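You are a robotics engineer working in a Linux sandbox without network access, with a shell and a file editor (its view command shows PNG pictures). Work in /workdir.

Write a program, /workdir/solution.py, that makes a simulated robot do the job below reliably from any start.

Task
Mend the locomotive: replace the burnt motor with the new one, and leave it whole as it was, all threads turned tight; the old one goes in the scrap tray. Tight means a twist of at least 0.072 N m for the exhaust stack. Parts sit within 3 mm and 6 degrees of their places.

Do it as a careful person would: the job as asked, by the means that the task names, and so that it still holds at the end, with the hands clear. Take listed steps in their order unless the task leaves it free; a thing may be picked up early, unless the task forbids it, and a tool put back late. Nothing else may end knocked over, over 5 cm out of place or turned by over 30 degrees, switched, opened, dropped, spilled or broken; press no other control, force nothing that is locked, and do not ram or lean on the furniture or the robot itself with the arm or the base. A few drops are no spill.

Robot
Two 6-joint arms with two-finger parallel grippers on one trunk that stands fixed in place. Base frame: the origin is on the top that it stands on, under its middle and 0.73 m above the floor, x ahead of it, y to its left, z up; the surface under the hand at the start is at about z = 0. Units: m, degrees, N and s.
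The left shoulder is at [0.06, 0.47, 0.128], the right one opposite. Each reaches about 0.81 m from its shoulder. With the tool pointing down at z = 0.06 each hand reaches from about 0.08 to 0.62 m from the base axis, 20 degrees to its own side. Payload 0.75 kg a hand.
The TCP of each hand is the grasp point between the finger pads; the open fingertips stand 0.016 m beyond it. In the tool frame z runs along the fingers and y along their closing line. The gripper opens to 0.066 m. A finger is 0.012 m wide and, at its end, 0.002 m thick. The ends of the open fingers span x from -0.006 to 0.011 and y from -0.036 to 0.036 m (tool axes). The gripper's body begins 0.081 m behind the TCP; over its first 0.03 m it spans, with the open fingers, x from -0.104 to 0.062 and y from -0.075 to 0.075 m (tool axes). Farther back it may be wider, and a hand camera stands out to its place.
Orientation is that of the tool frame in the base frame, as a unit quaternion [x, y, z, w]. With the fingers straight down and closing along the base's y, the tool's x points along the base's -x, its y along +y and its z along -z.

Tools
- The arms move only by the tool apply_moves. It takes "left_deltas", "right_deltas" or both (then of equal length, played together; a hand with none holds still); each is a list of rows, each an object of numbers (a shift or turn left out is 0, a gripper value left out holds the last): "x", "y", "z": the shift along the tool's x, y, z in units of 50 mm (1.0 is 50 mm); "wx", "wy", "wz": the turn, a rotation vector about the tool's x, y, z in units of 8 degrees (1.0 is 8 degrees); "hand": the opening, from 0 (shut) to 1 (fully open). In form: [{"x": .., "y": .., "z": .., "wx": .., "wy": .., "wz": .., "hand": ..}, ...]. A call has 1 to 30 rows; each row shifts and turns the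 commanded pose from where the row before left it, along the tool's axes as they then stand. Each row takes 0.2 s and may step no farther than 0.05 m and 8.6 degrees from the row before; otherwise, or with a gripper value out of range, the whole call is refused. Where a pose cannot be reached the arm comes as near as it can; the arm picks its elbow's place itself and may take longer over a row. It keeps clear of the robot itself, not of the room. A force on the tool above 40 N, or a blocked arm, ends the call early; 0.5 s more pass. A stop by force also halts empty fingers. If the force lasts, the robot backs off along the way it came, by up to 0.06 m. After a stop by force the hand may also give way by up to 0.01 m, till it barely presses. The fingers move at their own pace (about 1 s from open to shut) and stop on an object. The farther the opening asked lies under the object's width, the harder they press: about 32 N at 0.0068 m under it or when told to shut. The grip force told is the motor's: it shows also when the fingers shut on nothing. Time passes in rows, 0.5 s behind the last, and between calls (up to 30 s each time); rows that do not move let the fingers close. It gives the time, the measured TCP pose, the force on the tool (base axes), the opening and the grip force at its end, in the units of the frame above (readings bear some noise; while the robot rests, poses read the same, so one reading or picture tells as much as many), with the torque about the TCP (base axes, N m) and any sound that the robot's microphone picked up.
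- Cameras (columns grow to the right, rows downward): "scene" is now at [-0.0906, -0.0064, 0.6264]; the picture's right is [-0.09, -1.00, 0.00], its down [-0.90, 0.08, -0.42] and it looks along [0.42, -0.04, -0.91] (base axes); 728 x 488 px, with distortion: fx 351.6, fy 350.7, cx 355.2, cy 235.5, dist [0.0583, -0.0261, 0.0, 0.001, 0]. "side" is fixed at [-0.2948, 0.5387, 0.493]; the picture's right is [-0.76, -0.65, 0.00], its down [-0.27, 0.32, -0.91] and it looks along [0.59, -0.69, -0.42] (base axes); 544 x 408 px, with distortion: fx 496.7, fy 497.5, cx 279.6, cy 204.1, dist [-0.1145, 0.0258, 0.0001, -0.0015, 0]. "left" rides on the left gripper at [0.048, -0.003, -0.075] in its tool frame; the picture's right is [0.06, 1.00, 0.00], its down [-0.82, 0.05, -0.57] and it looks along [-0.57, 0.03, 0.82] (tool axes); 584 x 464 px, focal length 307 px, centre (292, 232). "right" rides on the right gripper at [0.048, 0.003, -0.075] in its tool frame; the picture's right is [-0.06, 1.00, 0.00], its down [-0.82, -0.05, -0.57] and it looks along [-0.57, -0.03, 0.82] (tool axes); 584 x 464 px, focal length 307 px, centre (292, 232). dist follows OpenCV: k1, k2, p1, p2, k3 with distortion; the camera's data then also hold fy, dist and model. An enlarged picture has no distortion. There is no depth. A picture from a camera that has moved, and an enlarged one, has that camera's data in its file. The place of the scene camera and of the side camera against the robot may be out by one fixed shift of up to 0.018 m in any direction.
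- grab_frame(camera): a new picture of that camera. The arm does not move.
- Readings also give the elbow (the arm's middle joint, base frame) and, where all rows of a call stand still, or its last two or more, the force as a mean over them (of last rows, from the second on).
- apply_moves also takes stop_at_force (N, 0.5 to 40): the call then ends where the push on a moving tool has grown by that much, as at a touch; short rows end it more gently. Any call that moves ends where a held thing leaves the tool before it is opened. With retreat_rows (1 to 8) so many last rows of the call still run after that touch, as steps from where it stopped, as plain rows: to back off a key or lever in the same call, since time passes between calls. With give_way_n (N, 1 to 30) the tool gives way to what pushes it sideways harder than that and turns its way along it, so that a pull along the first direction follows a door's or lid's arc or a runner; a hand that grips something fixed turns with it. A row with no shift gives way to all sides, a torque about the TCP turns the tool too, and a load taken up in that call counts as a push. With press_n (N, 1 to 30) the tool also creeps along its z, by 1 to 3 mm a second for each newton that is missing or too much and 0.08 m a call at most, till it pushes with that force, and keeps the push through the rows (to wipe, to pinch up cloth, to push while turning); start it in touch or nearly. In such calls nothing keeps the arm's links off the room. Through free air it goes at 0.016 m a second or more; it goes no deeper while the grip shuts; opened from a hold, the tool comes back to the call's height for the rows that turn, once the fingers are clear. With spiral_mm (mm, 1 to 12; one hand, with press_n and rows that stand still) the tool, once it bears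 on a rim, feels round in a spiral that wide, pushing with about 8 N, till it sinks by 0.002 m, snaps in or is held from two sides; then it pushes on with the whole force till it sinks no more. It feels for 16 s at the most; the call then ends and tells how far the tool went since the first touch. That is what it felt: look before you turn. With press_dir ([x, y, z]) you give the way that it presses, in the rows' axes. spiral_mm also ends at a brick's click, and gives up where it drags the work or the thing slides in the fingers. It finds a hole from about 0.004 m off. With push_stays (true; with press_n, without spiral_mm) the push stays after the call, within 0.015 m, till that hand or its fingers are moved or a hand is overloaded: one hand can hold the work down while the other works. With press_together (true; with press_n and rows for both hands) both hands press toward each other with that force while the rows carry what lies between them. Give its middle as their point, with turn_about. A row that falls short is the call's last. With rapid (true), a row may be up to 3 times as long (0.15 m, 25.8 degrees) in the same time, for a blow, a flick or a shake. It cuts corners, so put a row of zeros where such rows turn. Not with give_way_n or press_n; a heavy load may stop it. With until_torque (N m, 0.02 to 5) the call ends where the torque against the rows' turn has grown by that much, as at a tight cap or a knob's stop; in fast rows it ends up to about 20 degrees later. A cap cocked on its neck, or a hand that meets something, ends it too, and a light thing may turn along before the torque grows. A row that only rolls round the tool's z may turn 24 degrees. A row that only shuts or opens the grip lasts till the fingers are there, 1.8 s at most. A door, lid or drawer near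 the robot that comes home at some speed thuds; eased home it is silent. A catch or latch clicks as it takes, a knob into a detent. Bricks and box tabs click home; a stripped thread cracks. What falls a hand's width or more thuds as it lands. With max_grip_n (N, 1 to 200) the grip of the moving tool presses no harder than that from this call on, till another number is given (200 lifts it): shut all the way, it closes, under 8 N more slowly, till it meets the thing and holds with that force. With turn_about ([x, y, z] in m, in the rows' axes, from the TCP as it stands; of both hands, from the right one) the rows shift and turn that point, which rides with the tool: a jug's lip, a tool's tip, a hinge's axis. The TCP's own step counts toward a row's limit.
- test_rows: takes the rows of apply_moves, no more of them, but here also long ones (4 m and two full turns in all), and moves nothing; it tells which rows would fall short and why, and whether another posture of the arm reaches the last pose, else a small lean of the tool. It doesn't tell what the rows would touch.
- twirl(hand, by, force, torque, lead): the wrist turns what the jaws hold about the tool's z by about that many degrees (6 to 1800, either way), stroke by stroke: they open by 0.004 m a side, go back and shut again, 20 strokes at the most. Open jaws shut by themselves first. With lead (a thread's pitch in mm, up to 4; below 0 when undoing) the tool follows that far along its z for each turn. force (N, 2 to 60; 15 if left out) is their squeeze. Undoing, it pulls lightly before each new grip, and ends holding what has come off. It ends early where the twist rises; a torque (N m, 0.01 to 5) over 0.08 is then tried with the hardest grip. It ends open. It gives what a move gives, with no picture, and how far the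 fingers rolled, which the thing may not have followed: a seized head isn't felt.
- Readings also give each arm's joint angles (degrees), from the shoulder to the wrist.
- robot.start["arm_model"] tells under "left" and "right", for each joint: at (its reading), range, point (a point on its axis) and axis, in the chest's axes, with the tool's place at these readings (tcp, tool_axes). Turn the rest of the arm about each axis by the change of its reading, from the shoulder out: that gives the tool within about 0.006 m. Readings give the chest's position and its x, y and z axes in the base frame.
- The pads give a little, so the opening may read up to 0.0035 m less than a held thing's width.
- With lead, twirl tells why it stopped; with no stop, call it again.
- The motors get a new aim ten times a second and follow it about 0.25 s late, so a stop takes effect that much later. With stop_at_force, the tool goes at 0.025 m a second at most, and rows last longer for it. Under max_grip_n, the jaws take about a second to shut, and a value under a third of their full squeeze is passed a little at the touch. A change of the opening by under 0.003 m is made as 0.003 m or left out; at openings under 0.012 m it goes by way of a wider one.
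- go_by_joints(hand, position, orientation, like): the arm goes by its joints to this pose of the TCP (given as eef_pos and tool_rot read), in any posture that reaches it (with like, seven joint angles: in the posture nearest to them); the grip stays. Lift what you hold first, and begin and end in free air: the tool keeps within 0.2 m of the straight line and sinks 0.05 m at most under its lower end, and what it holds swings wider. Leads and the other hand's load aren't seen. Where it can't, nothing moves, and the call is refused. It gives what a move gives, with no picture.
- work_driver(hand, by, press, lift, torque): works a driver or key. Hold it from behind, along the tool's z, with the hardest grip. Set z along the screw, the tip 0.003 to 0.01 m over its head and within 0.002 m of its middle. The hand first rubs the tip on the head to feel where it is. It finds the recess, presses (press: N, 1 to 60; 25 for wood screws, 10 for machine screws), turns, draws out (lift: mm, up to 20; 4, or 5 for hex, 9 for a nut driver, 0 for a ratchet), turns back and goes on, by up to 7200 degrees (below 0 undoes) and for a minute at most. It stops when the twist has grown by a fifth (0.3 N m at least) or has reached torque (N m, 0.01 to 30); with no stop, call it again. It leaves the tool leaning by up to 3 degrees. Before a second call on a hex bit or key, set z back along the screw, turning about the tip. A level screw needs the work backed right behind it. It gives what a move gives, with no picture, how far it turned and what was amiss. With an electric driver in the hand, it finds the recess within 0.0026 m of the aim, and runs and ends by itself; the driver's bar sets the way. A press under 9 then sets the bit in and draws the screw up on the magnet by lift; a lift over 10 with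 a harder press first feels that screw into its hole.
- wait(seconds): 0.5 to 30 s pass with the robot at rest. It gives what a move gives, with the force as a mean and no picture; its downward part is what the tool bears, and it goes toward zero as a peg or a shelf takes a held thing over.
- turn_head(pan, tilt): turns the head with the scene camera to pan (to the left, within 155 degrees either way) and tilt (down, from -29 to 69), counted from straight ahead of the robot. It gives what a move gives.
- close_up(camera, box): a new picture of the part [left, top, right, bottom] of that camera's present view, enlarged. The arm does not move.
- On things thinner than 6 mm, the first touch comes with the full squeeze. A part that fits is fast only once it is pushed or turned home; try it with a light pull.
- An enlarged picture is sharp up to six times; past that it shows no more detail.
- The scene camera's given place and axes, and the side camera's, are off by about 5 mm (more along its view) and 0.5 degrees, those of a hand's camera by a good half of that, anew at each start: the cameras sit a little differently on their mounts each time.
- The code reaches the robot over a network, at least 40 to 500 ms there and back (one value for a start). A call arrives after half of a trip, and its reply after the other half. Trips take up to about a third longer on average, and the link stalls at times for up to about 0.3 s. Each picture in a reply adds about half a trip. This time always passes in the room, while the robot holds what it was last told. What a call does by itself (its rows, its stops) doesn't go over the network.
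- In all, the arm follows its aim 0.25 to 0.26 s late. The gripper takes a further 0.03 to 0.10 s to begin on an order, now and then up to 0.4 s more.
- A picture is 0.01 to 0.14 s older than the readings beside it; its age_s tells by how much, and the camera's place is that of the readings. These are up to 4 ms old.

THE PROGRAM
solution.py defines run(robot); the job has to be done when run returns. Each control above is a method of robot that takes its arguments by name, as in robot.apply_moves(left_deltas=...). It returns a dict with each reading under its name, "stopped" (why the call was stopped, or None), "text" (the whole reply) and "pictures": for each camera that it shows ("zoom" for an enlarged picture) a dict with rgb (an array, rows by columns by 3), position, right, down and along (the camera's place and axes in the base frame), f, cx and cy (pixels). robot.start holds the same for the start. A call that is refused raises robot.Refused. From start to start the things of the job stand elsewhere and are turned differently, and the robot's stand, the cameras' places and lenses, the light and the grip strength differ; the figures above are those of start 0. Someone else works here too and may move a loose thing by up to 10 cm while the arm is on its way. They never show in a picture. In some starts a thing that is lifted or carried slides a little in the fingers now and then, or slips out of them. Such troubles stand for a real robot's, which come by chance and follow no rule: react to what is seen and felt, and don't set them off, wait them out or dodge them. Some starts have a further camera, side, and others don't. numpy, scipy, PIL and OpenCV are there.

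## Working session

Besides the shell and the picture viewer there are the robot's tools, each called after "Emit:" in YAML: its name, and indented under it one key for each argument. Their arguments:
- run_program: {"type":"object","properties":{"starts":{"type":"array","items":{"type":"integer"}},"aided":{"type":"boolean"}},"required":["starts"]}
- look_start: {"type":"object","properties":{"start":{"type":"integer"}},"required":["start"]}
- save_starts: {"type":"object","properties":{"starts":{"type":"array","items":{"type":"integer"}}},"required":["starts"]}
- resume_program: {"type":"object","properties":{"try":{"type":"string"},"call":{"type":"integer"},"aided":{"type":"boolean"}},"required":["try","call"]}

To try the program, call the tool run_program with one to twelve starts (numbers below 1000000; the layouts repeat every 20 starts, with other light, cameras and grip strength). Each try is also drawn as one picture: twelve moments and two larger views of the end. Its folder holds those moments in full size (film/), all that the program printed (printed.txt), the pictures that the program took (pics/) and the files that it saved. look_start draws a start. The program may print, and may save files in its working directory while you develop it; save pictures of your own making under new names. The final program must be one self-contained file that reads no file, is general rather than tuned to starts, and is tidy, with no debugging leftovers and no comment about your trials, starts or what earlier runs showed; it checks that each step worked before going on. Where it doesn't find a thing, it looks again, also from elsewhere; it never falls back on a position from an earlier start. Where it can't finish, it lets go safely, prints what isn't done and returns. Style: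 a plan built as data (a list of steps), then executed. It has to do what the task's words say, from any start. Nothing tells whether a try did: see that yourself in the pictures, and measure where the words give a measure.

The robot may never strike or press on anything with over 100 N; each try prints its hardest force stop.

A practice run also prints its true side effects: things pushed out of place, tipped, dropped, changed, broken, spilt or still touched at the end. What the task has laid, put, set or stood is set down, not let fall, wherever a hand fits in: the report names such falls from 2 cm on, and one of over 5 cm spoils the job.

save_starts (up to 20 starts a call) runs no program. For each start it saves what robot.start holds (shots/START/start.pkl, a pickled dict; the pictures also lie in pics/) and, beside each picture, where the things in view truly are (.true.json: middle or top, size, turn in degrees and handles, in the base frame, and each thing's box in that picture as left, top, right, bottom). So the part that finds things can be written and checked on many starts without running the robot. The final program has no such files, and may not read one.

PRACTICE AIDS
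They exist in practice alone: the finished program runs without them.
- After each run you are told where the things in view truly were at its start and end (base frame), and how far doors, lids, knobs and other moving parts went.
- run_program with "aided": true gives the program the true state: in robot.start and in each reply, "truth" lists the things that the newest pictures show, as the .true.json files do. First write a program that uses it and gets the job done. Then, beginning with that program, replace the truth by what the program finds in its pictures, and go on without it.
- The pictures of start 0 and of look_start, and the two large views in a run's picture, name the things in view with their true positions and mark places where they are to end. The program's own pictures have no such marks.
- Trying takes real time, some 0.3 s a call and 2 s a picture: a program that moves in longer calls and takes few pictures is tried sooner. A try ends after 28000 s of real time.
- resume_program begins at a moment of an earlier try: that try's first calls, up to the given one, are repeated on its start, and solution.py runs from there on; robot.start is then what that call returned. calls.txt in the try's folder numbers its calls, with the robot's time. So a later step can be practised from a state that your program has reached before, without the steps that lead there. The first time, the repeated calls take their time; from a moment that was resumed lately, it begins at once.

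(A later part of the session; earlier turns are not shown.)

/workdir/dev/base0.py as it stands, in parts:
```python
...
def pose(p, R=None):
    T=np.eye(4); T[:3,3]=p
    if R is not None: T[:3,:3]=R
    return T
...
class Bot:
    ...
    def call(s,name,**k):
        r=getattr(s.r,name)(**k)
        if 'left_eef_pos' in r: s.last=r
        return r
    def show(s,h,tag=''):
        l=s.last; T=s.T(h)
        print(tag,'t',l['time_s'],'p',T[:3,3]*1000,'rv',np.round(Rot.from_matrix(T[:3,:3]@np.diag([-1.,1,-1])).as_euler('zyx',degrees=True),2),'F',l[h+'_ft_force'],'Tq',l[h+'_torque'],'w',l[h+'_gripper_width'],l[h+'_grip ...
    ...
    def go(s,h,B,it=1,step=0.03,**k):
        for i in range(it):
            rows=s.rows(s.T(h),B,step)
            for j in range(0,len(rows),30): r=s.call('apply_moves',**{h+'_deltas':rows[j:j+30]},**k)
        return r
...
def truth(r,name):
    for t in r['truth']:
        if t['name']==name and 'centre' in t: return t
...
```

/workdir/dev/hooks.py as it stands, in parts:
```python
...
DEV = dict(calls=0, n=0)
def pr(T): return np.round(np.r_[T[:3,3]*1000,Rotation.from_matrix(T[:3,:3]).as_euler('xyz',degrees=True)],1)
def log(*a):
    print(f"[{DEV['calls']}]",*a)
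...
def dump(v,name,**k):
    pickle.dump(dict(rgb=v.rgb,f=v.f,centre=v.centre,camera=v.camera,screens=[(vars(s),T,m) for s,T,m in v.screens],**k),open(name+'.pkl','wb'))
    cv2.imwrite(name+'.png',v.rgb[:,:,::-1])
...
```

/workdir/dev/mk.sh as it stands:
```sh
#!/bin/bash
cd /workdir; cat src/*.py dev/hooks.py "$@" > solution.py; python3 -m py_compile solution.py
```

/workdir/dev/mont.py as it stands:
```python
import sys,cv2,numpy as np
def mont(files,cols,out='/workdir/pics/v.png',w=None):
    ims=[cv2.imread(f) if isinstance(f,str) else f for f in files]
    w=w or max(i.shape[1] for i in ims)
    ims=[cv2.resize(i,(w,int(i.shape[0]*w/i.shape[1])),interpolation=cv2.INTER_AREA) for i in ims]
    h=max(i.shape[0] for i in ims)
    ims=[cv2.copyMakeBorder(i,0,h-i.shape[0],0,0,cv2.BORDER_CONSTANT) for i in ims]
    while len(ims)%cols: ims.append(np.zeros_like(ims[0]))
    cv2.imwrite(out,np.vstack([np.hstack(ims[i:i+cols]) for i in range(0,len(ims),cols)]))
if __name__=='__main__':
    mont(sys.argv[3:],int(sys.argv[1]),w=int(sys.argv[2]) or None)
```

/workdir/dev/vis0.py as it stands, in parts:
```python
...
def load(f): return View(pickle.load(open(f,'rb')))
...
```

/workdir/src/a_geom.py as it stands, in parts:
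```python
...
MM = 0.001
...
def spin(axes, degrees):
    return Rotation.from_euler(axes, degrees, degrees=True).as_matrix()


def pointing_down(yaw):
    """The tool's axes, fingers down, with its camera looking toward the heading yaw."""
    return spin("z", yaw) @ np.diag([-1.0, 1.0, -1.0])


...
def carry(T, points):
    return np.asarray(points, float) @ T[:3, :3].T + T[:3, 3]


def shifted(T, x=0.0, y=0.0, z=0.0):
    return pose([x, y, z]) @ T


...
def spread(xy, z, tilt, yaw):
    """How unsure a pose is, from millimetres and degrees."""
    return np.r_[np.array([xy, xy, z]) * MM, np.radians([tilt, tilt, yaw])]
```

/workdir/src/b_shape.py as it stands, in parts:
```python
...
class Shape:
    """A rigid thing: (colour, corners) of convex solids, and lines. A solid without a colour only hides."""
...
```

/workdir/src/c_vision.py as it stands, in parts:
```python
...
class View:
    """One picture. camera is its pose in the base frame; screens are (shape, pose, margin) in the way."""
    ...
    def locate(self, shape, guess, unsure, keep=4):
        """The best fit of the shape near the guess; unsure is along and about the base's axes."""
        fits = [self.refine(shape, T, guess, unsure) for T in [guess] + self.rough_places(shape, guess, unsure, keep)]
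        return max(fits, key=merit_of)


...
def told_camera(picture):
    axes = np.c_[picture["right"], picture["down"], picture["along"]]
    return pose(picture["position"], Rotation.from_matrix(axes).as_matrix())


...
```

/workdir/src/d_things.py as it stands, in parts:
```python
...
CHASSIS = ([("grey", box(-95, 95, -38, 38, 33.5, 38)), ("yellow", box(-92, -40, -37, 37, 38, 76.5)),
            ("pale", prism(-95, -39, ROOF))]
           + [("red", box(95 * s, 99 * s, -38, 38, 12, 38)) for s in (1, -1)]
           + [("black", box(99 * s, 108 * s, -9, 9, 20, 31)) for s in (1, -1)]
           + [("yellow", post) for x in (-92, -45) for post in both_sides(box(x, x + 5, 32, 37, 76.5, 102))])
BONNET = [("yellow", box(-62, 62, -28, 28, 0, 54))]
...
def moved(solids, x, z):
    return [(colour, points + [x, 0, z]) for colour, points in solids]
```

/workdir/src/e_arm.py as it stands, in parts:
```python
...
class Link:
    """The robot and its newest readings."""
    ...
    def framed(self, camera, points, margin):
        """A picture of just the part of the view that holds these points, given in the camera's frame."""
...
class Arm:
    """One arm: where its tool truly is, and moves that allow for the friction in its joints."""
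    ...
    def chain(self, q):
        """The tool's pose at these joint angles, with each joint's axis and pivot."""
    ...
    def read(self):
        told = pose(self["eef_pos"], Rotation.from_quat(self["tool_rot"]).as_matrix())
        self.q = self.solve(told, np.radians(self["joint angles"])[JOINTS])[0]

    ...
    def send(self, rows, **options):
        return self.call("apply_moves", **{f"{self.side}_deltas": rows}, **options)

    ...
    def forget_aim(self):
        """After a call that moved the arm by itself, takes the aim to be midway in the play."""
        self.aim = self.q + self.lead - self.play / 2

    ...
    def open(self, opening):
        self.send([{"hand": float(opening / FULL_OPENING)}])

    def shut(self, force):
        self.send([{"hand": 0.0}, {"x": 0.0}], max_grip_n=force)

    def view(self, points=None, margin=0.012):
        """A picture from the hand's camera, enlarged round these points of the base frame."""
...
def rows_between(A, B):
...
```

View /workdir/pics/v.png

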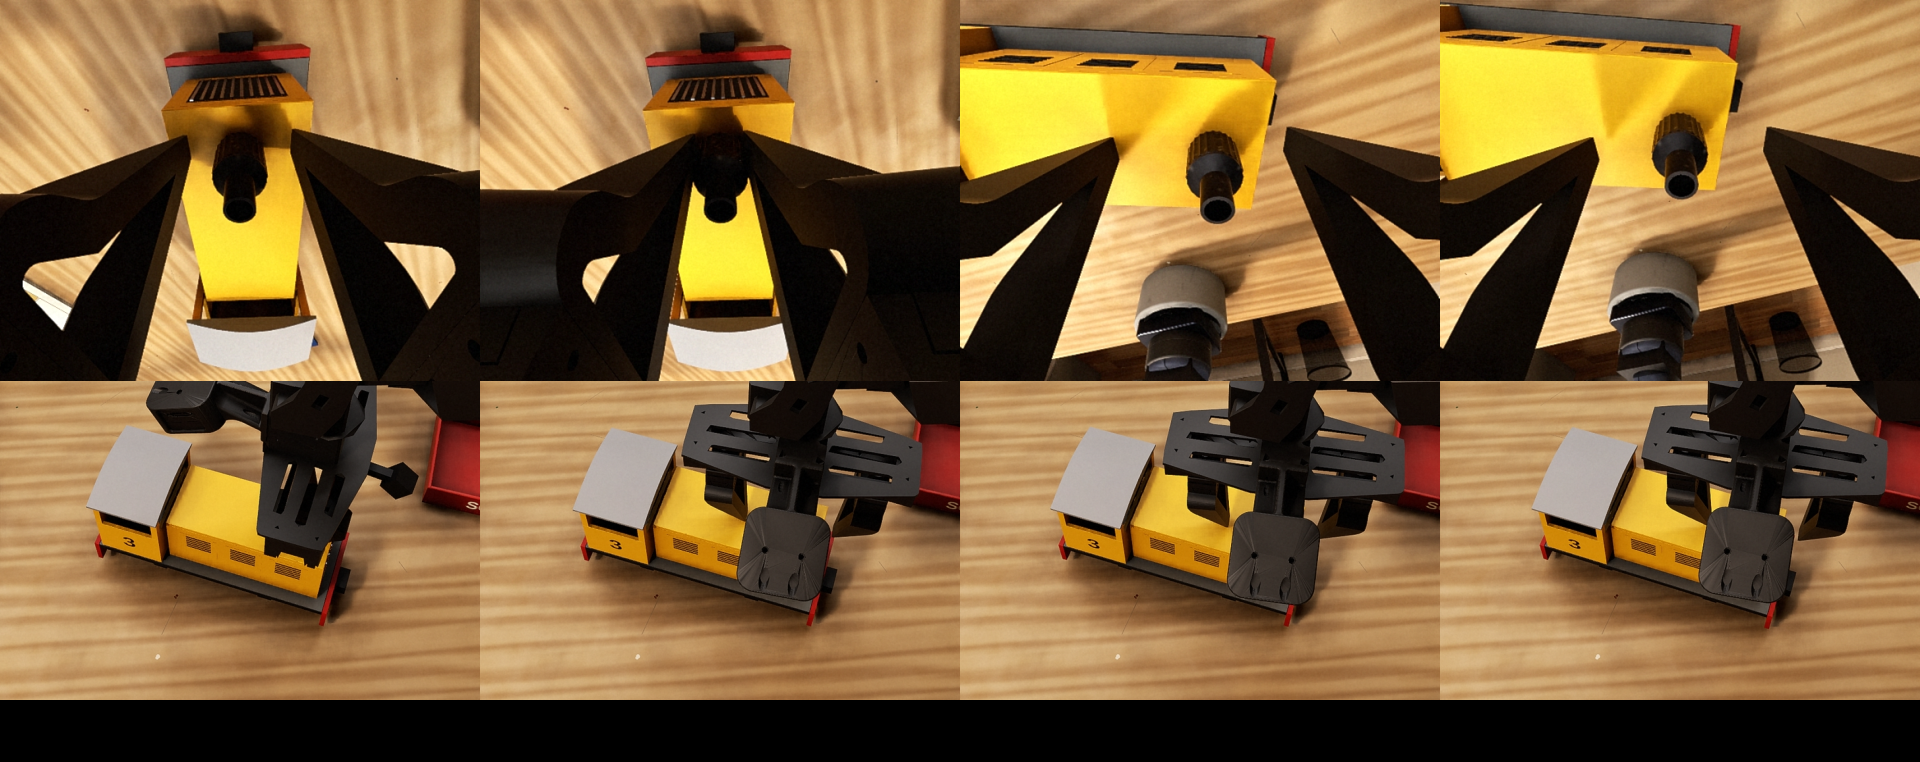

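```bash
cd /workdir; tail -5 runs/009_start12/calls.txt | cut -c1-200; cat dev/base0.py; cat > dev/x3.py <<'E'
def run(robot):
    st=pickle.load(open('/workdir/shots/12/start.pkl','rb')); now=robot.start
    log(list(now.keys()))
    class R:
        start=st; Refused=robot.Refused
        def __getattr__(s,n): return getattr(robot,n)
    link=Link(R()); a=Arm(link,'right'); DEV['calls']=62
    a.call('wait',seconds=0.5); a.forget_aim()
    a.mount=pose(np.array([46.7,2.8,-75])*MM,spin('xyz',[-35,-0.1,93.4]))
    a.bias=np.radians([0,-1.28,1.64,-0.68,1.36,-0.85,-0.48,1.58,-1.17,0.71])
    TL=pose([0.224,-0.055,0],spin('z',-116.5))
    LOCO=Shape(CHASSIS+moved(BONNET,26,38))
    v=a.view(); f=v.locate(LOCO,TL,spread(5,2,1,2)); TL=f.pose; log(pr(TL))
    G=pose([0.068,0,0.114],pointing_down(180))
    a.go(TL@G,pace=0.006,within=0.0007,tries=3,opening=0.035); show(a)
    for k in range(8):
        r=a.call('twirl',hand='right',by=-360,force=30,lead=-1.0); show(a); dump(a.view(),f'tw{k}')
        log(truth('exhaust stack'),truth('diesel locomotive')['centre'])
        if a.width<0.021: break
E
dev/mk.sh dev/x3.py
```

```text
58 220.5 s grab_frame
59 220.7 s close_up
60 271.9 s twirl
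61 272.1 s grab_frame
62 272.3 s close_up
import numpy as np, cv2, pickle, time
from scipy.spatial.transform import Rotation as Rot
np.set_printoptions(precision=4, suppress=True, linewidth=160)
def pose(p, R=None):
    T=np.eye(4); T[:3,3]=p
    if R is not None: T[:3,:3]=R
    return T
def rz(deg): return Rot.from_euler('z',deg,degrees=True).as_matrix()
def down(yaw): return rz(yaw)@np.diag([-1.,1,-1])
class Bot:
    def __init__(s, robot):
        s.r=robot; s.last=robot.start; s.n=0; s.log=[]
    def T(s,h):
        return pose(s.last[h+'_eef_pos'], Rot.from_quat(s.last[h+'_tool_rot']).as_matrix())
    def call(s,name,**k):
        r=getattr(s.r,name)(**k)
        if 'left_eef_pos' in r: s.last=r
        return r
    def show(s,h,tag=''):
        l=s.last; T=s.T(h)
        print(tag,'t',l['time_s'],'p',T[:3,3]*1000,'rv',np.round(Rot.from_matrix(T[:3,:3]@np.diag([-1.,1,-1])).as_euler('zyx',degrees=True),2),'F',l[h+'_ft_force'],'Tq',l[h+'_torque'],'w',l[h+'_gripper_width'],l[h+'_grip_force'],'J',l[h+'_joint angles'],l['stopped'])
    def rows(s,A,B,step=0.03,ang=8.,n=None):
        dp=B[:3,3]-A[:3,3]; rv=Rot.from_matrix(A[:3,:3].T@B[:3,:3]).as_rotvec(degrees=True)
        n=n or int(max(1,np.ceil(np.linalg.norm(dp)/step),np.ceil(np.linalg.norm(rv)/ang)))
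        out=[];R=A[:3,:3]
        for i in range(n):
            d=R.T@dp/n/0.05; w=rv/n/8
            out.append(dict(x=float(d[0]),y=float(d[1]),z=float(d[2]),wx=float(w[0]),wy=float(w[1]),wz=float(w[2])))
            R=R@Rot.from_rotvec(rv/n,degrees=True).as_matrix()
        return out
    def go(s,h,B,it=1,step=0.03,**k):
        for i in range(it):
            rows=s.rows(s.T(h),B,step)
            for j in range(0,len(rows),30): r=s.call('apply_moves',**{h+'_deltas':rows[j:j+30]},**k)
        return r
    def shift(s,h,d,step=0.03,**k):
        B=s.T(h); B[:3,3]+=d
        return s.go(h,B,step=step,**k)
    def hand(s,h,w,**k):
        return s.call('apply_moves',**{h+'_deltas':[{'hand':float(w/0.066)}]},**k)
    def pic(s,cam,name,box=None):
        r=s.r.grab_frame(camera=cam) if box is None else s.r.close_up(camera=cam,box=[float(b) for b in box])
        p=dict(r['pictures'][cam if box is None else 'zoom']); p['truth']=r.get('truth'); p['cam']=cam
        p['state']={k:v for k,v in s.last.items() if k not in('pictures','text')}
        cv2.imwrite(name+'.png',p['rgb'][:,:,::-1]); pickle.dump(p,open(name+'.pkl','wb'))
        return p
def truth(r,name):
    for t in r['truth']:
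        if t['name']==name and 'centre' in t: return t
def campose(h):
    sg=1 if h=='right' else -1
    r=np.array([-0.0595*sg,0.998,0]); a=np.array([-0.57,-0.034*sg,0.821]); a/=np.linalg.norm(a); r-=a*(a@r); r/=np.linalg.norm(r)
    return pose([0.048,0.003*sg,-0.075],np.c_[r,np.cross(a,r),a])
def viewpose(h,target,yaw,tilt,dist,row=110):
    R=down(yaw)@Rot.from_euler('y',-tilt,degrees=True).as_matrix()
    C=campose(h); ray=C[:3,:3]@np.array([0,(row-232)/307,1]); ray/=np.linalg.norm(ray)
    return pose(np.array(target)-R@(C[:3,3]+ray*dist),R)
def orbit(b,h,target,name,views,dist,half=140):
    for i,(yaw,tilt) in enumerate(views):
        B=viewpose(h,target,yaw,tilt,dist)
        try:
            r=b.call('go_by_joints',hand=h,position=B[:3,3].tolist(),orientation=Rot.from_matrix(B[:3,:3]).as_quat().tolist())
        except b.r.Refused as e:
            print('refused',yaw,tilt,e); continue
        b.show(h,f'{name}{i}')
        b.pic(h,f'{name}{i}',[292-half,max(0,110-half*0.8),292+half,max(0,110-half*0.8)+half*1.59])
```

Emit:
resume_program:
  try: "009_start12"
  call: 62
  aided: true

```text
start 12: the program ran to its end; ended at 437 s after 12 calls; force stops 0; side effects: none; picture: runs/010_start12/film.png
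truly, at the start (base frame, m): diesel locomotive middle [0.234, -0.039, 0.056], turned -114.0 degrees; new motor middle [0.306, 0.227, 0.017], turned -90.0 degrees; engine bonnet middle [0.223, -0.063, 0.065], turned -114.0 degrees; exhaust stack middle [0.206, -0.101, 0.11], turned -114.0 degrees; scrap tray top [0.294, -0.304, 0.004], turned -112.0 degrees; scrap tray middle [0.294, -0.304, 0.013], turned -112.0 degrees; motor rest middle [0.306, 0.22, 0.005], turned -90.0 degrees; locomotive leaflet middle [0.624, -0.107, 0.133], turned -88.0 degrees
truly, at the end (base frame, m): diesel locomotive middle [0.247, -0.072, 0.056], turned -125.0 degrees; new motor middle [0.306, 0.227, 0.017], turned -90.0 degrees; engine bonnet middle [0.232, -0.094, 0.065], turned -125.0 degrees; exhaust stack middle [0.208, -0.128, 0.114], turned -132.0 degrees; scrap tray middle [0.294, -0.304, 0.013], turned -112.0 degrees; motor rest middle [0.306, 0.22, 0.005], turned -90.0 degrees; locomotive leaflet middle [0.624, -0.107, 0.133], turned -88.0 degrees
[0] ['stopped', 'text', 'time_s', 'left_eef_pos', 'left_tool_rot', 'left_ft_force', 'left_torque', 'left_gripper_width', 'left_grip_force', 'left_joint angles', 'left_elbow', 'right_eef_pos', 'right_tool_rot', 'right_ft_force', 'right_torque', 'right_gripper_width', 'right_grip_force', 'right_joint angles', 'right_elbow', 'chest position', 'chest axes', 'head pan, tilt', '3.98 times; it has an f, cx and cy of its own', 'truth', 'pictures', 'arm_model']
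[64]   L001  s=0.94 c=0.85 v=0.27 d=[-1.7  2.2 -0.3  0.2 -0.1 -0.1] 0.3s
[64] [ 226.7  -54.5   -0.3    0.2   -0.1 -116.6]
[68]    go right calls 4 err [ 0.6  0.4 -0.3  0.   0.  -0.2]
[68]  t 285.6 [ 195.4 -115.3  114.1   -0.2    0.2   63.6] F [1.3, 1.6, -5.9] Tq [0.26, -0.14, 0.03] w 0.035 0.0 q6 6.5
[69] TEXT twirl ['fingers rolled: -161.0', 'strokes: 4']
[69]  t 367.7 [ 194.8 -111.6   92.9    0.9    0.6 -114.9] F [-0.5, -1.0, -1.4] Tq [0.09, -0.1, 0.03] w 0.066 0.2 q6 -174.0
[70] {'name': 'exhaust stack', 'centre': [0.202, -0.105, 0.114], 'size': [0.02, 0.02, 0.036], 'yaw': -174.0, 'tilt': 0, 'foot_top_z': [0.096, 0.132]} [0.231, -0.043, 0.056]
[71] STOPPED twirl the force on the tool changed by as much as was asked; the commanded pose is now the measured one
[71] TEXT twirl ['stopped: the force on the tool changed by as much as was asked; the commanded pose is now the measured one', 'fingers rolled: 0.0', 'strokes: 0']
[71]  t 392.3 [ 194.1 -111.   109.6    1.7   -0.  -114.2] F [-0.5, -2.0, 0.9] Tq [0.36, 0.12, -0.08] w 0.066 0.1 q6 -174.0
[72] {'name': 'exhaust stack', 'centre': [0.198, -0.102, 0.114], 'size': [0.02, 0.02, 0.036], 'yaw': 161.0, 'tilt': 0, 'foot_top_z': [0.096, 0.132]} [0.25, -0.058, 0.056]
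[73] STOPPED twirl the grip shut on nothing
[73] TEXT twirl ['fingers rolled: 0.0', 'strokes: 0', 'stopped: the grip shut on nothing']
[73]  t 437.1 [ 190.  -109.   108.9    2.1   -1.2 -113.3] F [-1.8, -4.0, -1.6] Tq [0.21, -0.09, 0.01] w 0.0 25.4 q6 -174.0
[74] {'name': 'exhaust stack', 'centre': [0.208, -0.128, 0.114], 'size': [0.02, 0.02, 0.036], 'yaw': -132.0, 'tilt': 0, 'foot_top_z': [0.096, 0.132]} [0.247, -0.072, 0.056]
```

```bash
cd /workdir; ls runs/010_start12 runs/010_start12/film; cat runs/010_start12/calls.txt | tail -14; cd dev; R=../runs/010_start12; python3 mont.py 4 480 $R/tw0.png $R/tw1.png $R/tw2.png
```

```text
runs/010_start12:
L001.pkl
calls.txt
film
film.png
pics
printed.txt
solution.py
tw0.pkl
tw0.png
tw1.pkl
tw1.png
tw2.pkl
tw2.png

runs/010_start12/film:
00_0s.png
01_11s.png
02_27s.png
03_33s.png
04_49s.png
05_62s.png
06_74s.png
07_125s.png
08_220s.png
09_272s.png
10_392s.png
11_437s.png
61 272.1 s grab_frame
62 272.3 s close_up
63 273.6 s wait
64 273.7 s grab_frame
65 281.0 s apply_moves
66 282.6 s apply_moves
67 284.1 s apply_moves
68 285.6 s apply_moves
69 367.7 s twirl
70 367.9 s grab_frame
71 392.3 s twirl
72 392.4 s grab_frame
73 437.1 s twirl
74 437.3 s grab_frame
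```

View /workdir/runs/010_start12/film.png

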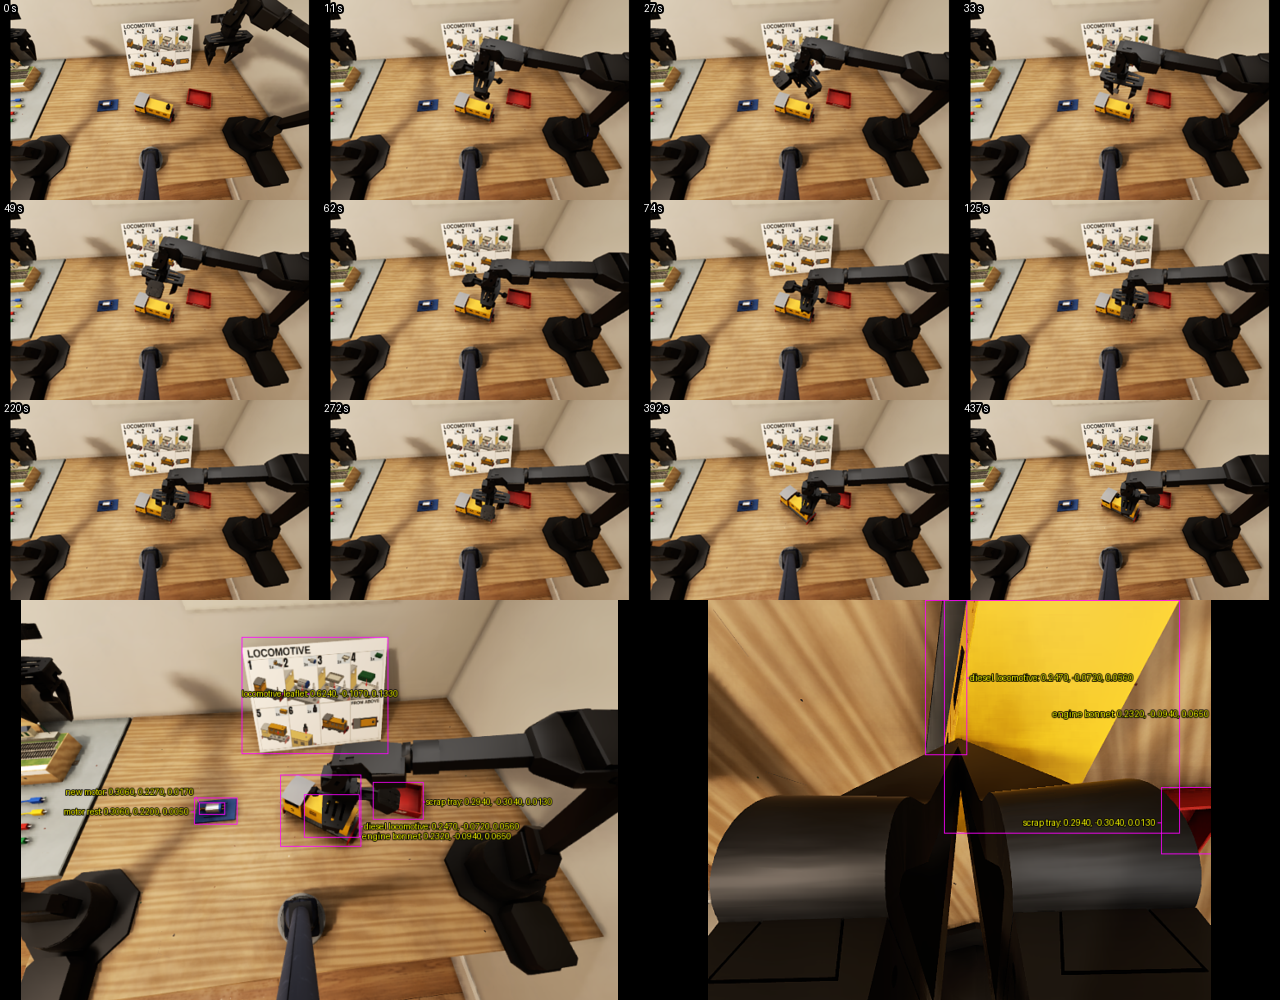

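```bash
cd /workdir; cat > dev/x3.py <<'E'
def resume(robot,start,calls):
    st=pickle.load(open(f'/workdir/shots/{start}/start.pkl','rb'))
    class R:
        start=st; Refused=robot.Refused
        def __getattr__(s,n): return getattr(robot,n)
    DEV['calls']=calls
    return Link(R())
def roll(a,deg,step=20.,**k):
    n=int(np.ceil(abs(deg)/step)); q0=a.q[5]
    r=a.send([{'wz':deg/n/8}]*n,**k); a.aim[5]+=np.radians(deg)*a.sense
    return r
def scene(link,TL,name):
    dump(View(link.framed('scene',carry(inv(told_camera(link.robot.start['pictures']['scene']))@TL,Shape(CHASSIS).corners),0.03)),name)
def run(robot):
    link=resume(robot,12,68); a=Arm(link,'right')
    a.call('wait',seconds=0.5); a.forget_aim()
    a.mount=pose(np.array([46.7,2.8,-75])*MM,spin('xyz',[-35,-0.1,93.4]))
    a.bias=np.radians([0,-1.28,1.64,-0.68,1.36,-0.85,-0.48,1.58,-1.17,0.71])
    TL=pose([0.2267,-0.0545,0],spin('z',-116.6))
    LOCO=Shape(CHASSIS+moved(BONNET,26,38))
    for k in range(3):
        roll(a,150-np.degrees(a.q[5])); show(a,'back')
        a.shut(30); show(a,'shut')
        roll(a,-300); show(a,'turned')
        log(truth('exhaust stack'),truth('diesel locomotive'))
        dump(a.view(),f'tw{k}')
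        log(truth('exhaust stack'),truth('diesel locomotive'))
        if k<2: a.open(0.03)
    roll(a,-np.degrees(a.q[5])); show(a)
    a.go(shifted(a.tool,z=0.008),pace=0.002); show(a); dump(a.view(),'lift0'); scene(link,TL,'s0'); log(truth('exhaust stack'),truth('diesel locomotive'))
    a.go(shifted(a.tool,z=0.015),pace=0.004); show(a); dump(a.view(),'lift1'); scene(link,TL,'s1'); log(truth('exhaust stack'),truth('diesel locomotive'))
E
dev/mk.sh dev/x3.py
```

```text
(no output)
```

Emit:
resume_program:
  try: "010_start12"
  call: 68
  aided: true

```text
start 12: the program ran to its end; ended at 322 s after 22 calls; force stops 0; side effects: gd exhaust is still touched; picture: runs/011_start12/film.png
truly, at the start (base frame, m): diesel locomotive middle [0.234, -0.039, 0.056], turned -114.0 degrees; new motor middle [0.306, 0.227, 0.017], turned -90.0 degrees; engine bonnet middle [0.223, -0.063, 0.065], turned -114.0 degrees; exhaust stack middle [0.206, -0.101, 0.11], turned -114.0 degrees; scrap tray top [0.294, -0.304, 0.004], turned -112.0 degrees; scrap tray middle [0.294, -0.304, 0.013], turned -112.0 degrees; motor rest middle [0.306, 0.22, 0.005], turned -90.0 degrees; locomotive leaflet middle [0.624, -0.107, 0.133], turned -88.0 degrees
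truly, at the end (base frame, m): diesel locomotive middle [0.227, -0.053, 0.064], turned -115.0 degrees; new motor middle [0.306, 0.227, 0.017], turned -90.0 degrees; engine bonnet middle [0.217, -0.074, 0.079], turned -116.0 degrees; exhaust stack middle [0.203, -0.102, 0.135], turned 57.0 degrees; scrap tray top [0.294, -0.304, 0.004], turned -112.0 degrees; scrap tray middle [0.294, -0.304, 0.013], turned -112.0 degrees; motor rest middle [0.306, 0.22, 0.005], turned -90.0 degrees; locomotive leaflet middle [0.624, -0.107, 0.133], turned -88.0 degrees
 [0.202, -0.104, 0.115], 'size': [0.02, 0.02, 0.036], 'yaw': -93.0, 'tilt': 0, 'foot_top_z': [0.097, 0.133]} {'name': 'diesel locomotive', 'centre': [0.231, -0.042, 0.056], 'size': [0.216, 0.08, 0.111], 'yaw': -115.0, 'tilt': 0, 'foot_top_z': [0.0, 0.111]}
[78] {'name': 'exhaust stack', 'centre': [0.202, -0.104, 0.115], 'size': [0.02, 0.02, 0.036], 'yaw': -93.0, 'tilt': 0, 'foot_top_z': [0.097, 0.133]} {'name': 'diesel locomotive', 'centre': [0.231, -0.042, 0.056], 'size': [0.216, 0.08, 0.111], 'yaw': -115.0, 'tilt': 0, 'foot_top_z': [0.0, 0.111]}
[80] back t 309.6 [ 193.8 -113.3  120.    -0.     0.4  -79.1] F [1.9, 5.2, -1.0] Tq [-0.11, 0.1, -0.02] w 0.0303 0.1 q6 149.2
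[81] shut t 310.8 [ 193.8 -113.3  120.1    0.     0.4  -79.6] F [1.8, 5.0, -0.1] Tq [-0.14, 0.03, -0.02] w 0.0184 32.9 q6 149.7
[82] turned t 314.4 [ 194.1 -113.3  120.5   -0.2    0.5 -140.2] F [1.8, 4.6, 0.1] Tq [-0.24, 0.02, 0.04] w 0.0184 33.0 q6 -149.6
[82] {'name': 'exhaust stack', 'centre': [0.202, -0.104, 0.115], 'size': [0.02, 0.02, 0.036], 'yaw': -153.0, 'tilt': 0, 'foot_top_z': [0.097, 0.133]} {'name': 'diesel locomotive', 'centre': [0.231, -0.042, 0.056], 'size': [0.216, 0.08, 0.111], 'yaw': -115.0, 'tilt': 0, 'foot_top_z': [0.0, 0.111]}
[83] {'name': 'exhaust stack', 'centre': [0.202, -0.104, 0.115], 'size': [0.02, 0.02, 0.036], 'yaw': -152.0, 'tilt': 0, 'foot_top_z': [0.097, 0.133]} {'name': 'diesel locomotive', 'centre': [0.231, -0.042, 0.056], 'size': [0.216, 0.08, 0.111], 'yaw': -115.0, 'tilt': 0, 'foot_top_z': [0.0, 0.111]}
[84]  t 316.9 [ 194.2 -113.7  120.4   -0.    -0.5   71.4] F [0.6, -0.7, -0.1] Tq [-0.03, -0.01, 0.0] w 0.0184 33.0 q6 -1.3
[85]  t 319.0 [ 194.5 -113.2  127.5   -0.1   -0.2   70.6] F [1.5, 3.9, -14.3] Tq [0.31, 0.03, -0.01] w 0.0184 32.9 q6 -0.4
[87] {'name': 'exhaust stack', 'centre': [0.203, -0.102, 0.121], 'size': [0.02, 0.02, 0.036], 'yaw': 58.0, 'tilt': 4, 'foot_top_z': [0.103, 0.14]} {'name': 'diesel locomotive', 'centre': [0.23, -0.045, 0.059], 'size': [0.216, 0.08, 0.111], 'yaw': -115.0, 'tilt': 4, 'foot_top_z': [-0.004, 0.121]}
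[88]  t 321.4 [ 194.2 -114.   141.9   -0.1   -0.2   70.6] F [1.1, 3.9, -14.0] Tq [0.28, 0.03, -0.03] w 0.0184 33.1 q6 -0.4
[90] {'name': 'exhaust stack', 'centre': [0.203, -0.102, 0.135], 'size': [0.02, 0.02, 0.036], 'yaw': 57.0, 'tilt': 12, 'foot_top_z': [0.115, 0.155]} {'name': 'diesel locomotive', 'centre': [0.227, -0.053, 0.064], 'size': [0.216, 0.08, 0.111], 'yaw': -115.0, 'tilt': 12, 'foot_top_z': [-0.012, 0.141]}
```

```bash
cd /workdir; cut -c1-150 runs/011_start12/printed.txt | head -16
```

```text
[70] back t 289.0 [ 195.  -114.5  116.    -0.1   -0.1  -79. ] F [1.9, 3.5, -2.8] Tq [-0.01, -0.06, 0.03] w 0.035 0.1 q6 149.0
[71] shut t 290.4 [ 194.9 -114.4  116.2   -0.    -0.   -79.5] F [2.7, 5.3, -0.7] Tq [-0.09, 0.03, -0.04] w 0.0184 33.6 q6 149.5
[72] turned t 294.1 [ 194.  -113.9  117.2   -0.     0.  -140.1] F [2.5, 5.2, -1.0] Tq [-0.23, -0.01, 0.02] w 0.0184 33.7 q6 -149.7
[72] {'name': 'exhaust stack', 'centre': [0.202, -0.105, 0.114], 'size': [0.02, 0.02, 0.036], 'yaw': -33.0, 'tilt': 0, 'foot_top_z': [0.096, 0.133]} {
[73] {'name': 'exhaust stack', 'centre': [0.202, -0.105, 0.115], 'size': [0.02, 0.02, 0.036], 'yaw': -32.0, 'tilt': 0, 'foot_top_z': [0.097, 0.133]} {
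[75] back t 299.2 [ 194.1 -113.8  118.6    0.1    0.1  -79. ] F [0.4, 0.0, -3.7] Tq [0.19, -0.13, 0.02] w 0.0303 0.1 q6 149.2
[76] shut t 300.7 [ 193.9 -113.7  118.9    0.1    0.2  -79.6] F [0.4, 3.9, -0.1] Tq [0.09, 0.0, 0.04] w 0.0184 32.5 q6 149.7
[77] turned t 304.4 [ 194.6 -113.5  119.3   -0.3    0.3 -140.3] F [2.4, 6.8, 0.5] Tq [-0.2, 0.06, -0.01] w 0.0184 32.5 q6 -149.6
[77] {'name': 'exhaust stack', 'centre': [0.202, -0.104, 0.115], 'size': [0.02, 0.02, 0.036], 'yaw': -93.0, 'tilt': 0, 'foot_top_z': [0.097, 0.133]} {
[78] {'name': 'exhaust stack', 'centre': [0.202, -0.104, 0.115], 'size': [0.02, 0.02, 0.036], 'yaw': -93.0, 'tilt': 0, 'foot_top_z': [0.097, 0.133]} {
[80] back t 309.6 [ 193.8 -113.3  120.    -0.     0.4  -79.1] F [1.9, 5.2, -1.0] Tq [-0.11, 0.1, -0.02] w 0.0303 0.1 q6 149.2
[81] shut t 310.8 [ 193.8 -113.3  120.1    0.     0.4  -79.6] F [1.8, 5.0, -0.1] Tq [-0.14, 0.03, -0.02] w 0.0184 32.9 q6 149.7
[82] turned t 314.4 [ 194.1 -113.3  120.5   -0.2    0.5 -140.2] F [1.8, 4.6, 0.1] Tq [-0.24, 0.02, 0.04] w 0.0184 33.0 q6 -149.6
[82] {'name': 'exhaust stack', 'centre': [0.202, -0.104, 0.115], 'size': [0.02, 0.02, 0.036], 'yaw': -153.0, 'tilt': 0, 'foot_top_z': [0.097, 0.133]} 
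[83] {'name': 'exhaust stack', 'centre': [0.202, -0.104, 0.115], 'size': [0.02, 0.02, 0.036], 'yaw': -152.0, 'tilt': 0, 'foot_top_z': [0.097, 0.133]} 
[84]  t 316.9 [ 194.2 -113.7  120.4   -0.    -0.5   71.4] F [0.6, -0.7, -0.1] Tq [-0.03, -0.01, 0.0] w 0.0184 33.0 q6 -1.3
```

```bash
cd /workdir; python3 - <<'E'
s=open('dev/x3.py').read()
open('dev/xlib.py','w').write(s[:s.index('def run(')]+'''
def relax(a):
    new=a.q+a.lead-a.play/2
    a.send(rows_between(a.chain(a.aim)[0],a.chain(new)[0])); a.aim=new
def tr(*names):
    for n in names:
        t=truth(n); log('   T',n,t and (t['centre'],t['yaw'],t['tilt']))
''')
E
cat > dev/x4.py <<'E'
def run(robot):
    link=resume(robot,12,83); a=Arm(link,'right')
    a.call('wait',seconds=0.5); a.forget_aim()
    a.mount=pose(np.array([46.7,2.8,-75])*MM,spin('xyz',[-35,-0.1,93.4]))
    a.bias=np.radians([0,-1.28,1.64,-0.68,1.36,-0.85,-0.48,1.58,-1.17,0.71])
    TL=pose([0.2267,-0.0545,0],spin('z',-116.6))
    LOCO=Shape(CHASSIS+moved(BONNET,26,38))
    a.go(shifted(a.tool,z=0.008),pace=0.002); show(a); dump(a.view(),'lift0'); tr('exhaust stack','diesel locomotive')
    a.go(shifted(a.tool,z=0.025),pace=0.004); show(a); dump(a.view(),'lift1'); scene(link,TL,'s1'); tr('exhaust stack','diesel locomotive')
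    if truth('diesel locomotive')['tilt']>1: return
    P=pose([0.13,-0.22,0.024],pointing_down(0))
    a.go(shifted(P,z=0.13)); a.go(shifted(P,z=0.01),within=0.001,tries=2); a.go(shifted(P,z=-0.003),pace=0.002); show(a); a.open(0.04); a.go(shifted(P,z=0.15),opening=0.066)
    a.go(TL@pose([0.03,0,0.2],pointing_down(180)))
    v=a.view(); f=v.locate(LOCO,TL,spread(8,3,1,3)); TL=f.pose; dump(v,'b0')
    G=pose([0.026,0,0.082],pointing_down(180))
    a.go(shifted(TL@G,z=0.045),within=0.001,tries=2)
    v=a.view(); f=v.locate(LOCO,TL,spread(2,2,0.5,0.5)); TL=f.pose; dump(v,'b1'); dump(a.view(carry(TL,[[0.068,0,0.092]])),'post')
    a.go(TL@G,pace=0.006,within=0.001,tries=2); show(a); a.shut(20); show(a); dump(a.view(),'b2')
    a.go(shifted(TL@G,z=0.01),pace=0.002); show(a); dump(a.view(),'b3'); tr('engine bonnet','diesel locomotive')
    a.go(shifted(TL@G,z=0.085),pace=0.005); show(a); dump(a.view(),'b4'); scene(link,TL,'s2');tr('engine bonnet','diesel locomotive')
    P=pose([0.40,-0.12,0.044],pointing_down(80))
    a.go(shifted(P,z=0.13)); dump(a.view(),'b5'); a.go(shifted(P,z=0.01),within=0.001,tries=2); a.go(shifted(P,z=-0.003),pace=0.002); show(a); a.open(0.066); a.go(shifted(P,z=0.17),pace=0.015)
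    scene(link,TL,'s3')
    a.go(TL@pose([0.03,0,0.16],pointing_down(180))); dump(a.view(),'in0')
    pickle.dump(dict(TL=TL,aim=a.aim,lead=a.lead,play=a.play),open('st.pkl','wb'))
    for t in DEV['truth']: log(t)
E
dev/mk.sh dev/xlib.py dev/x4.py
```

```text
(no output)
```

Emit:
resume_program:
  try: "011_start12"
  call: 83
  aided: true

```text
start 12: the program ran to its end; ended at 381 s after 41 calls; force stops 0; side effects: none; picture: runs/012_start12/film.png
truly, at the start (base frame, m): diesel locomotive middle [0.234, -0.039, 0.056], turned -114.0 degrees; new motor middle [0.306, 0.227, 0.017], turned -90.0 degrees; engine bonnet middle [0.223, -0.063, 0.065], turned -114.0 degrees; exhaust stack middle [0.206, -0.101, 0.11], turned -114.0 degrees; scrap tray top [0.294, -0.304, 0.004], turned -112.0 degrees; scrap tray middle [0.294, -0.304, 0.013], turned -112.0 degrees; motor rest middle [0.306, 0.22, 0.005], turned -90.0 degrees; locomotive leaflet middle [0.624, -0.107, 0.133], turned -88.0 degrees
truly, at the end (base frame, m): diesel locomotive middle [0.231, -0.042, 0.056], turned -115.0 degrees; new motor middle [0.306, 0.227, 0.017], turned -90.0 degrees; battery pack middle [0.221, -0.062, 0.072], turned -115.0 degrees; engine bonnet middle [0.41, -0.111, 0.027], turned -98.0 degrees; motor clip middle [0.222, -0.062, 0.053], turned -115.0 degrees; exhaust stack middle [0.139, -0.21, 0.018], turned -13.0 degrees; burnt motor middle [0.225, -0.055, 0.049], turned -115.0 degrees; scrap tray top [0.294, -0.304, 0.004], turned -112.0 degrees; scrap tray middle [0.294, -0.304, 0.013], turned -112.0 degrees; motor rest middle [0.306, 0.22, 0.005], turned -90.0 degrees; locomotive leaflet middle [0.624, -0.107, 0.133], turned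 -88.0 degrees
 0.4 -0. ]
[106]  t 353.5 [210.7 -75.6  83.3  -0.    0.6  62.4] F [-3.9, -9.0, -0.9] Tq [0.26, -0.14, 0.03] w 0.066 0.1 q6 7.4
[107]  t 354.9 [211.4 -75.4  82.9   0.1   0.8  62.4] F [-3.3, -3.6, 3.4] Tq [-0.17, -0.06, -0.03] w 0.0554 18.0 q6 7.2
[109]  t 357.2 [211.5 -75.8  88.2  -0.4   0.5  62.4] F [1.5, 4.5, -6.1] Tq [0.27, -0.02, 0.01] w 0.0554 17.9 q6 7.6
[110]    T engine bonnet ([0.22, -0.066, 0.071], -115.0, 0)
[110]    T diesel locomotive ([0.231, -0.042, 0.056], -115.0, 0)
[111]  t 361.8 [209.8 -76.4 166.3  -0.1   0.5  62.7] F [1.1, 1.1, -6.3] Tq [0.32, -0.06, 0.02] w 0.0554 18.2 q6 7.4
[113]    T engine bonnet ([0.218, -0.066, 0.15], -115.0, 0)
[113]    T diesel locomotive ([0.231, -0.042, 0.056], -115.0, 0)
[118]    go right calls 3 err [-0.1  0.6  3.1  0.   0.  -0.3]
[119]  t 372.6 [ 400.  -119.3   46.3   -0.2   -0.5   80.1] F [1.0, 2.4, 13.8] Tq [-0.42, 0.42, 0.08] w 0.0554 17.9 q6 -33.5
[124] {'name': 'diesel locomotive', 'centre': [0.231, -0.042, 0.056], 'size': [0.216, 0.08, 0.111], 'yaw': -115.0, 'tilt': 0, 'foot_top_z': [0.0, 0.111]}
[124] {'name': 'new motor', 'centre': [0.306, 0.227, 0.017], 'size': [0.066, 0.028, 0.022], 'yaw': -90.0, 'tilt': 0, 'foot_top_z': [0.006, 0.028]}
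[124] {'name': 'battery pack', 'centre': [0.221, -0.062, 0.072], 'size': [0.052, 0.032, 0.016], 'yaw': -115.0, 'tilt': 0, 'foot_top_z': [0.064, 0.08]}
[124] {'name': 'engine bonnet', 'centre': [0.41, -0.111, 0.027], 'size': [0.124, 0.056, 0.054], 'yaw': -98.0, 'tilt': 0, 'foot_top_z': [0.0, 0.054]}
[124] {'name': 'motor clip', 'centre': [0.222, -0.062, 0.053], 'size': [0.061, 0.045, 0.03], 'yaw': -115.0, 'tilt': 0, 'foot_top_z': [0.038, 0.068]}
[124] {'name': 'exhaust stack', 'centre': [0.139, -0.21, 0.018], 'size': [0.02, 0.02, 0.036], 'yaw': -13.0, 'tilt': 0, 'foot_top_z': [0.0, 0.036]}
[124] {'name': 'burnt motor', 'centre': [0.225, -0.055, 0.049], 'size': [0.066, 0.028, 0.022], 'yaw': -115.0, 'tilt': 0, 'foot_top_z': [0.038, 0.06]}
[124] {'name': 'scrap tray', 'top': [0.294, -0.304, 0.004], 'size': [0.122, 0.092], 'yaw': -112.0}
[124] {'name': 'scrap tray', 'centre': [0.294, -0.304, 0.013], 'size': [0.13, 0.1, 0.026], 'yaw': -112.0, 'tilt': 0, 'foot_top_z': [0.0, 0.026]}
[124] {'name': 'motor rest', 'centre': [0.306, 0.22, 0.005], 'size': [0.11, 0.07, 0.01], 'yaw': -90.0, 'tilt': 0, 'foot_top_z': [0.0, 0.01]}
[124] {'name': 'locomotive leaflet', 'centre': [0.624, -0.107, 0.133], 'size': [0.42, 0.193, 0.265], 'yaw': -88.0, 'tilt': 0, 'foot_top_z': [0.0, 0.265]}
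```

```bash
cd /workdir; cd dev; R=../runs/012_start12; python3 mont.py 4 480 $R/lift0.png $R/lift1.png $R/post.png $R/b2.png $R/b4.png $R/s2.png $R/s3.png $R/in0.png; cut -c1-170 $R/printed.txt | head -14
```

```text
[85]  t 317.9 [ 193.8 -114.2  130.5   -0.5    0.6 -139.7] F [-0.6, 1.8, -5.1] Tq [0.25, -0.17, 0.02] w 0.0184 32.4 q6 -150.2
[86]    T exhaust stack ([0.202, -0.104, 0.125], -152.0, 1)
[86]    T diesel locomotive ([0.231, -0.042, 0.056], -115.0, 0)
[87]  t 320.6 [ 194.  -114.   155.3   -0.5    0.6 -139.7] F [-0.2, 2.1, -5.5] Tq [0.31, -0.12, -0.04] w 0.0184 33.6 q6 -150.2
[89]    T exhaust stack ([0.202, -0.105, 0.15], -152.0, 1)
[89]    T diesel locomotive ([0.231, -0.042, 0.056], -115.0, 0)
[94]    go right calls 3 err [ 1.   1.4  0.3  0.4  0.1 -0.2]
[95]  t 336.9 [ 130.2 -220.2   23.1   -0.1    0.2   -0.2] F [-1.4, -2.2, 17.6] Tq [-0.44, 0.12, 0.02] w 0.0184 33.1 q6 75.0
[99]   L001  s=0.95 c=0.92 v=0.43 d=[ 0.8 -3.3  0.   0.5 -0.  -0.9] 0.3s
[102]    go right calls 3 err [-0.4 -0.2  0.6  0.2 -0.1 -0.1]
[103]   L002  s=0.96 c=0.86 v=0.34 d=[-0.3 -0.4  0.5 -0.3 -0.1 -0.1] 0.3s
[106]    go right calls 2 err [-0.3  0.4 -0.7 -0.2  0.4 -0. ]
[106]  t 353.5 [210.7 -75.6  83.3  -0.    0.6  62.4] F [-3.9, -9.0, -0.9] Tq [0.26, -0.14, 0.03] w 0.066 0.1 q6 7.4
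[107]  t 354.9 [211.4 -75.4  82.9   0.1   0.8  62.4] F [-3.3, -3.6, 3.4] Tq [-0.17, -0.06, -0.03] w 0.0554 18.0 q6 7.2
```

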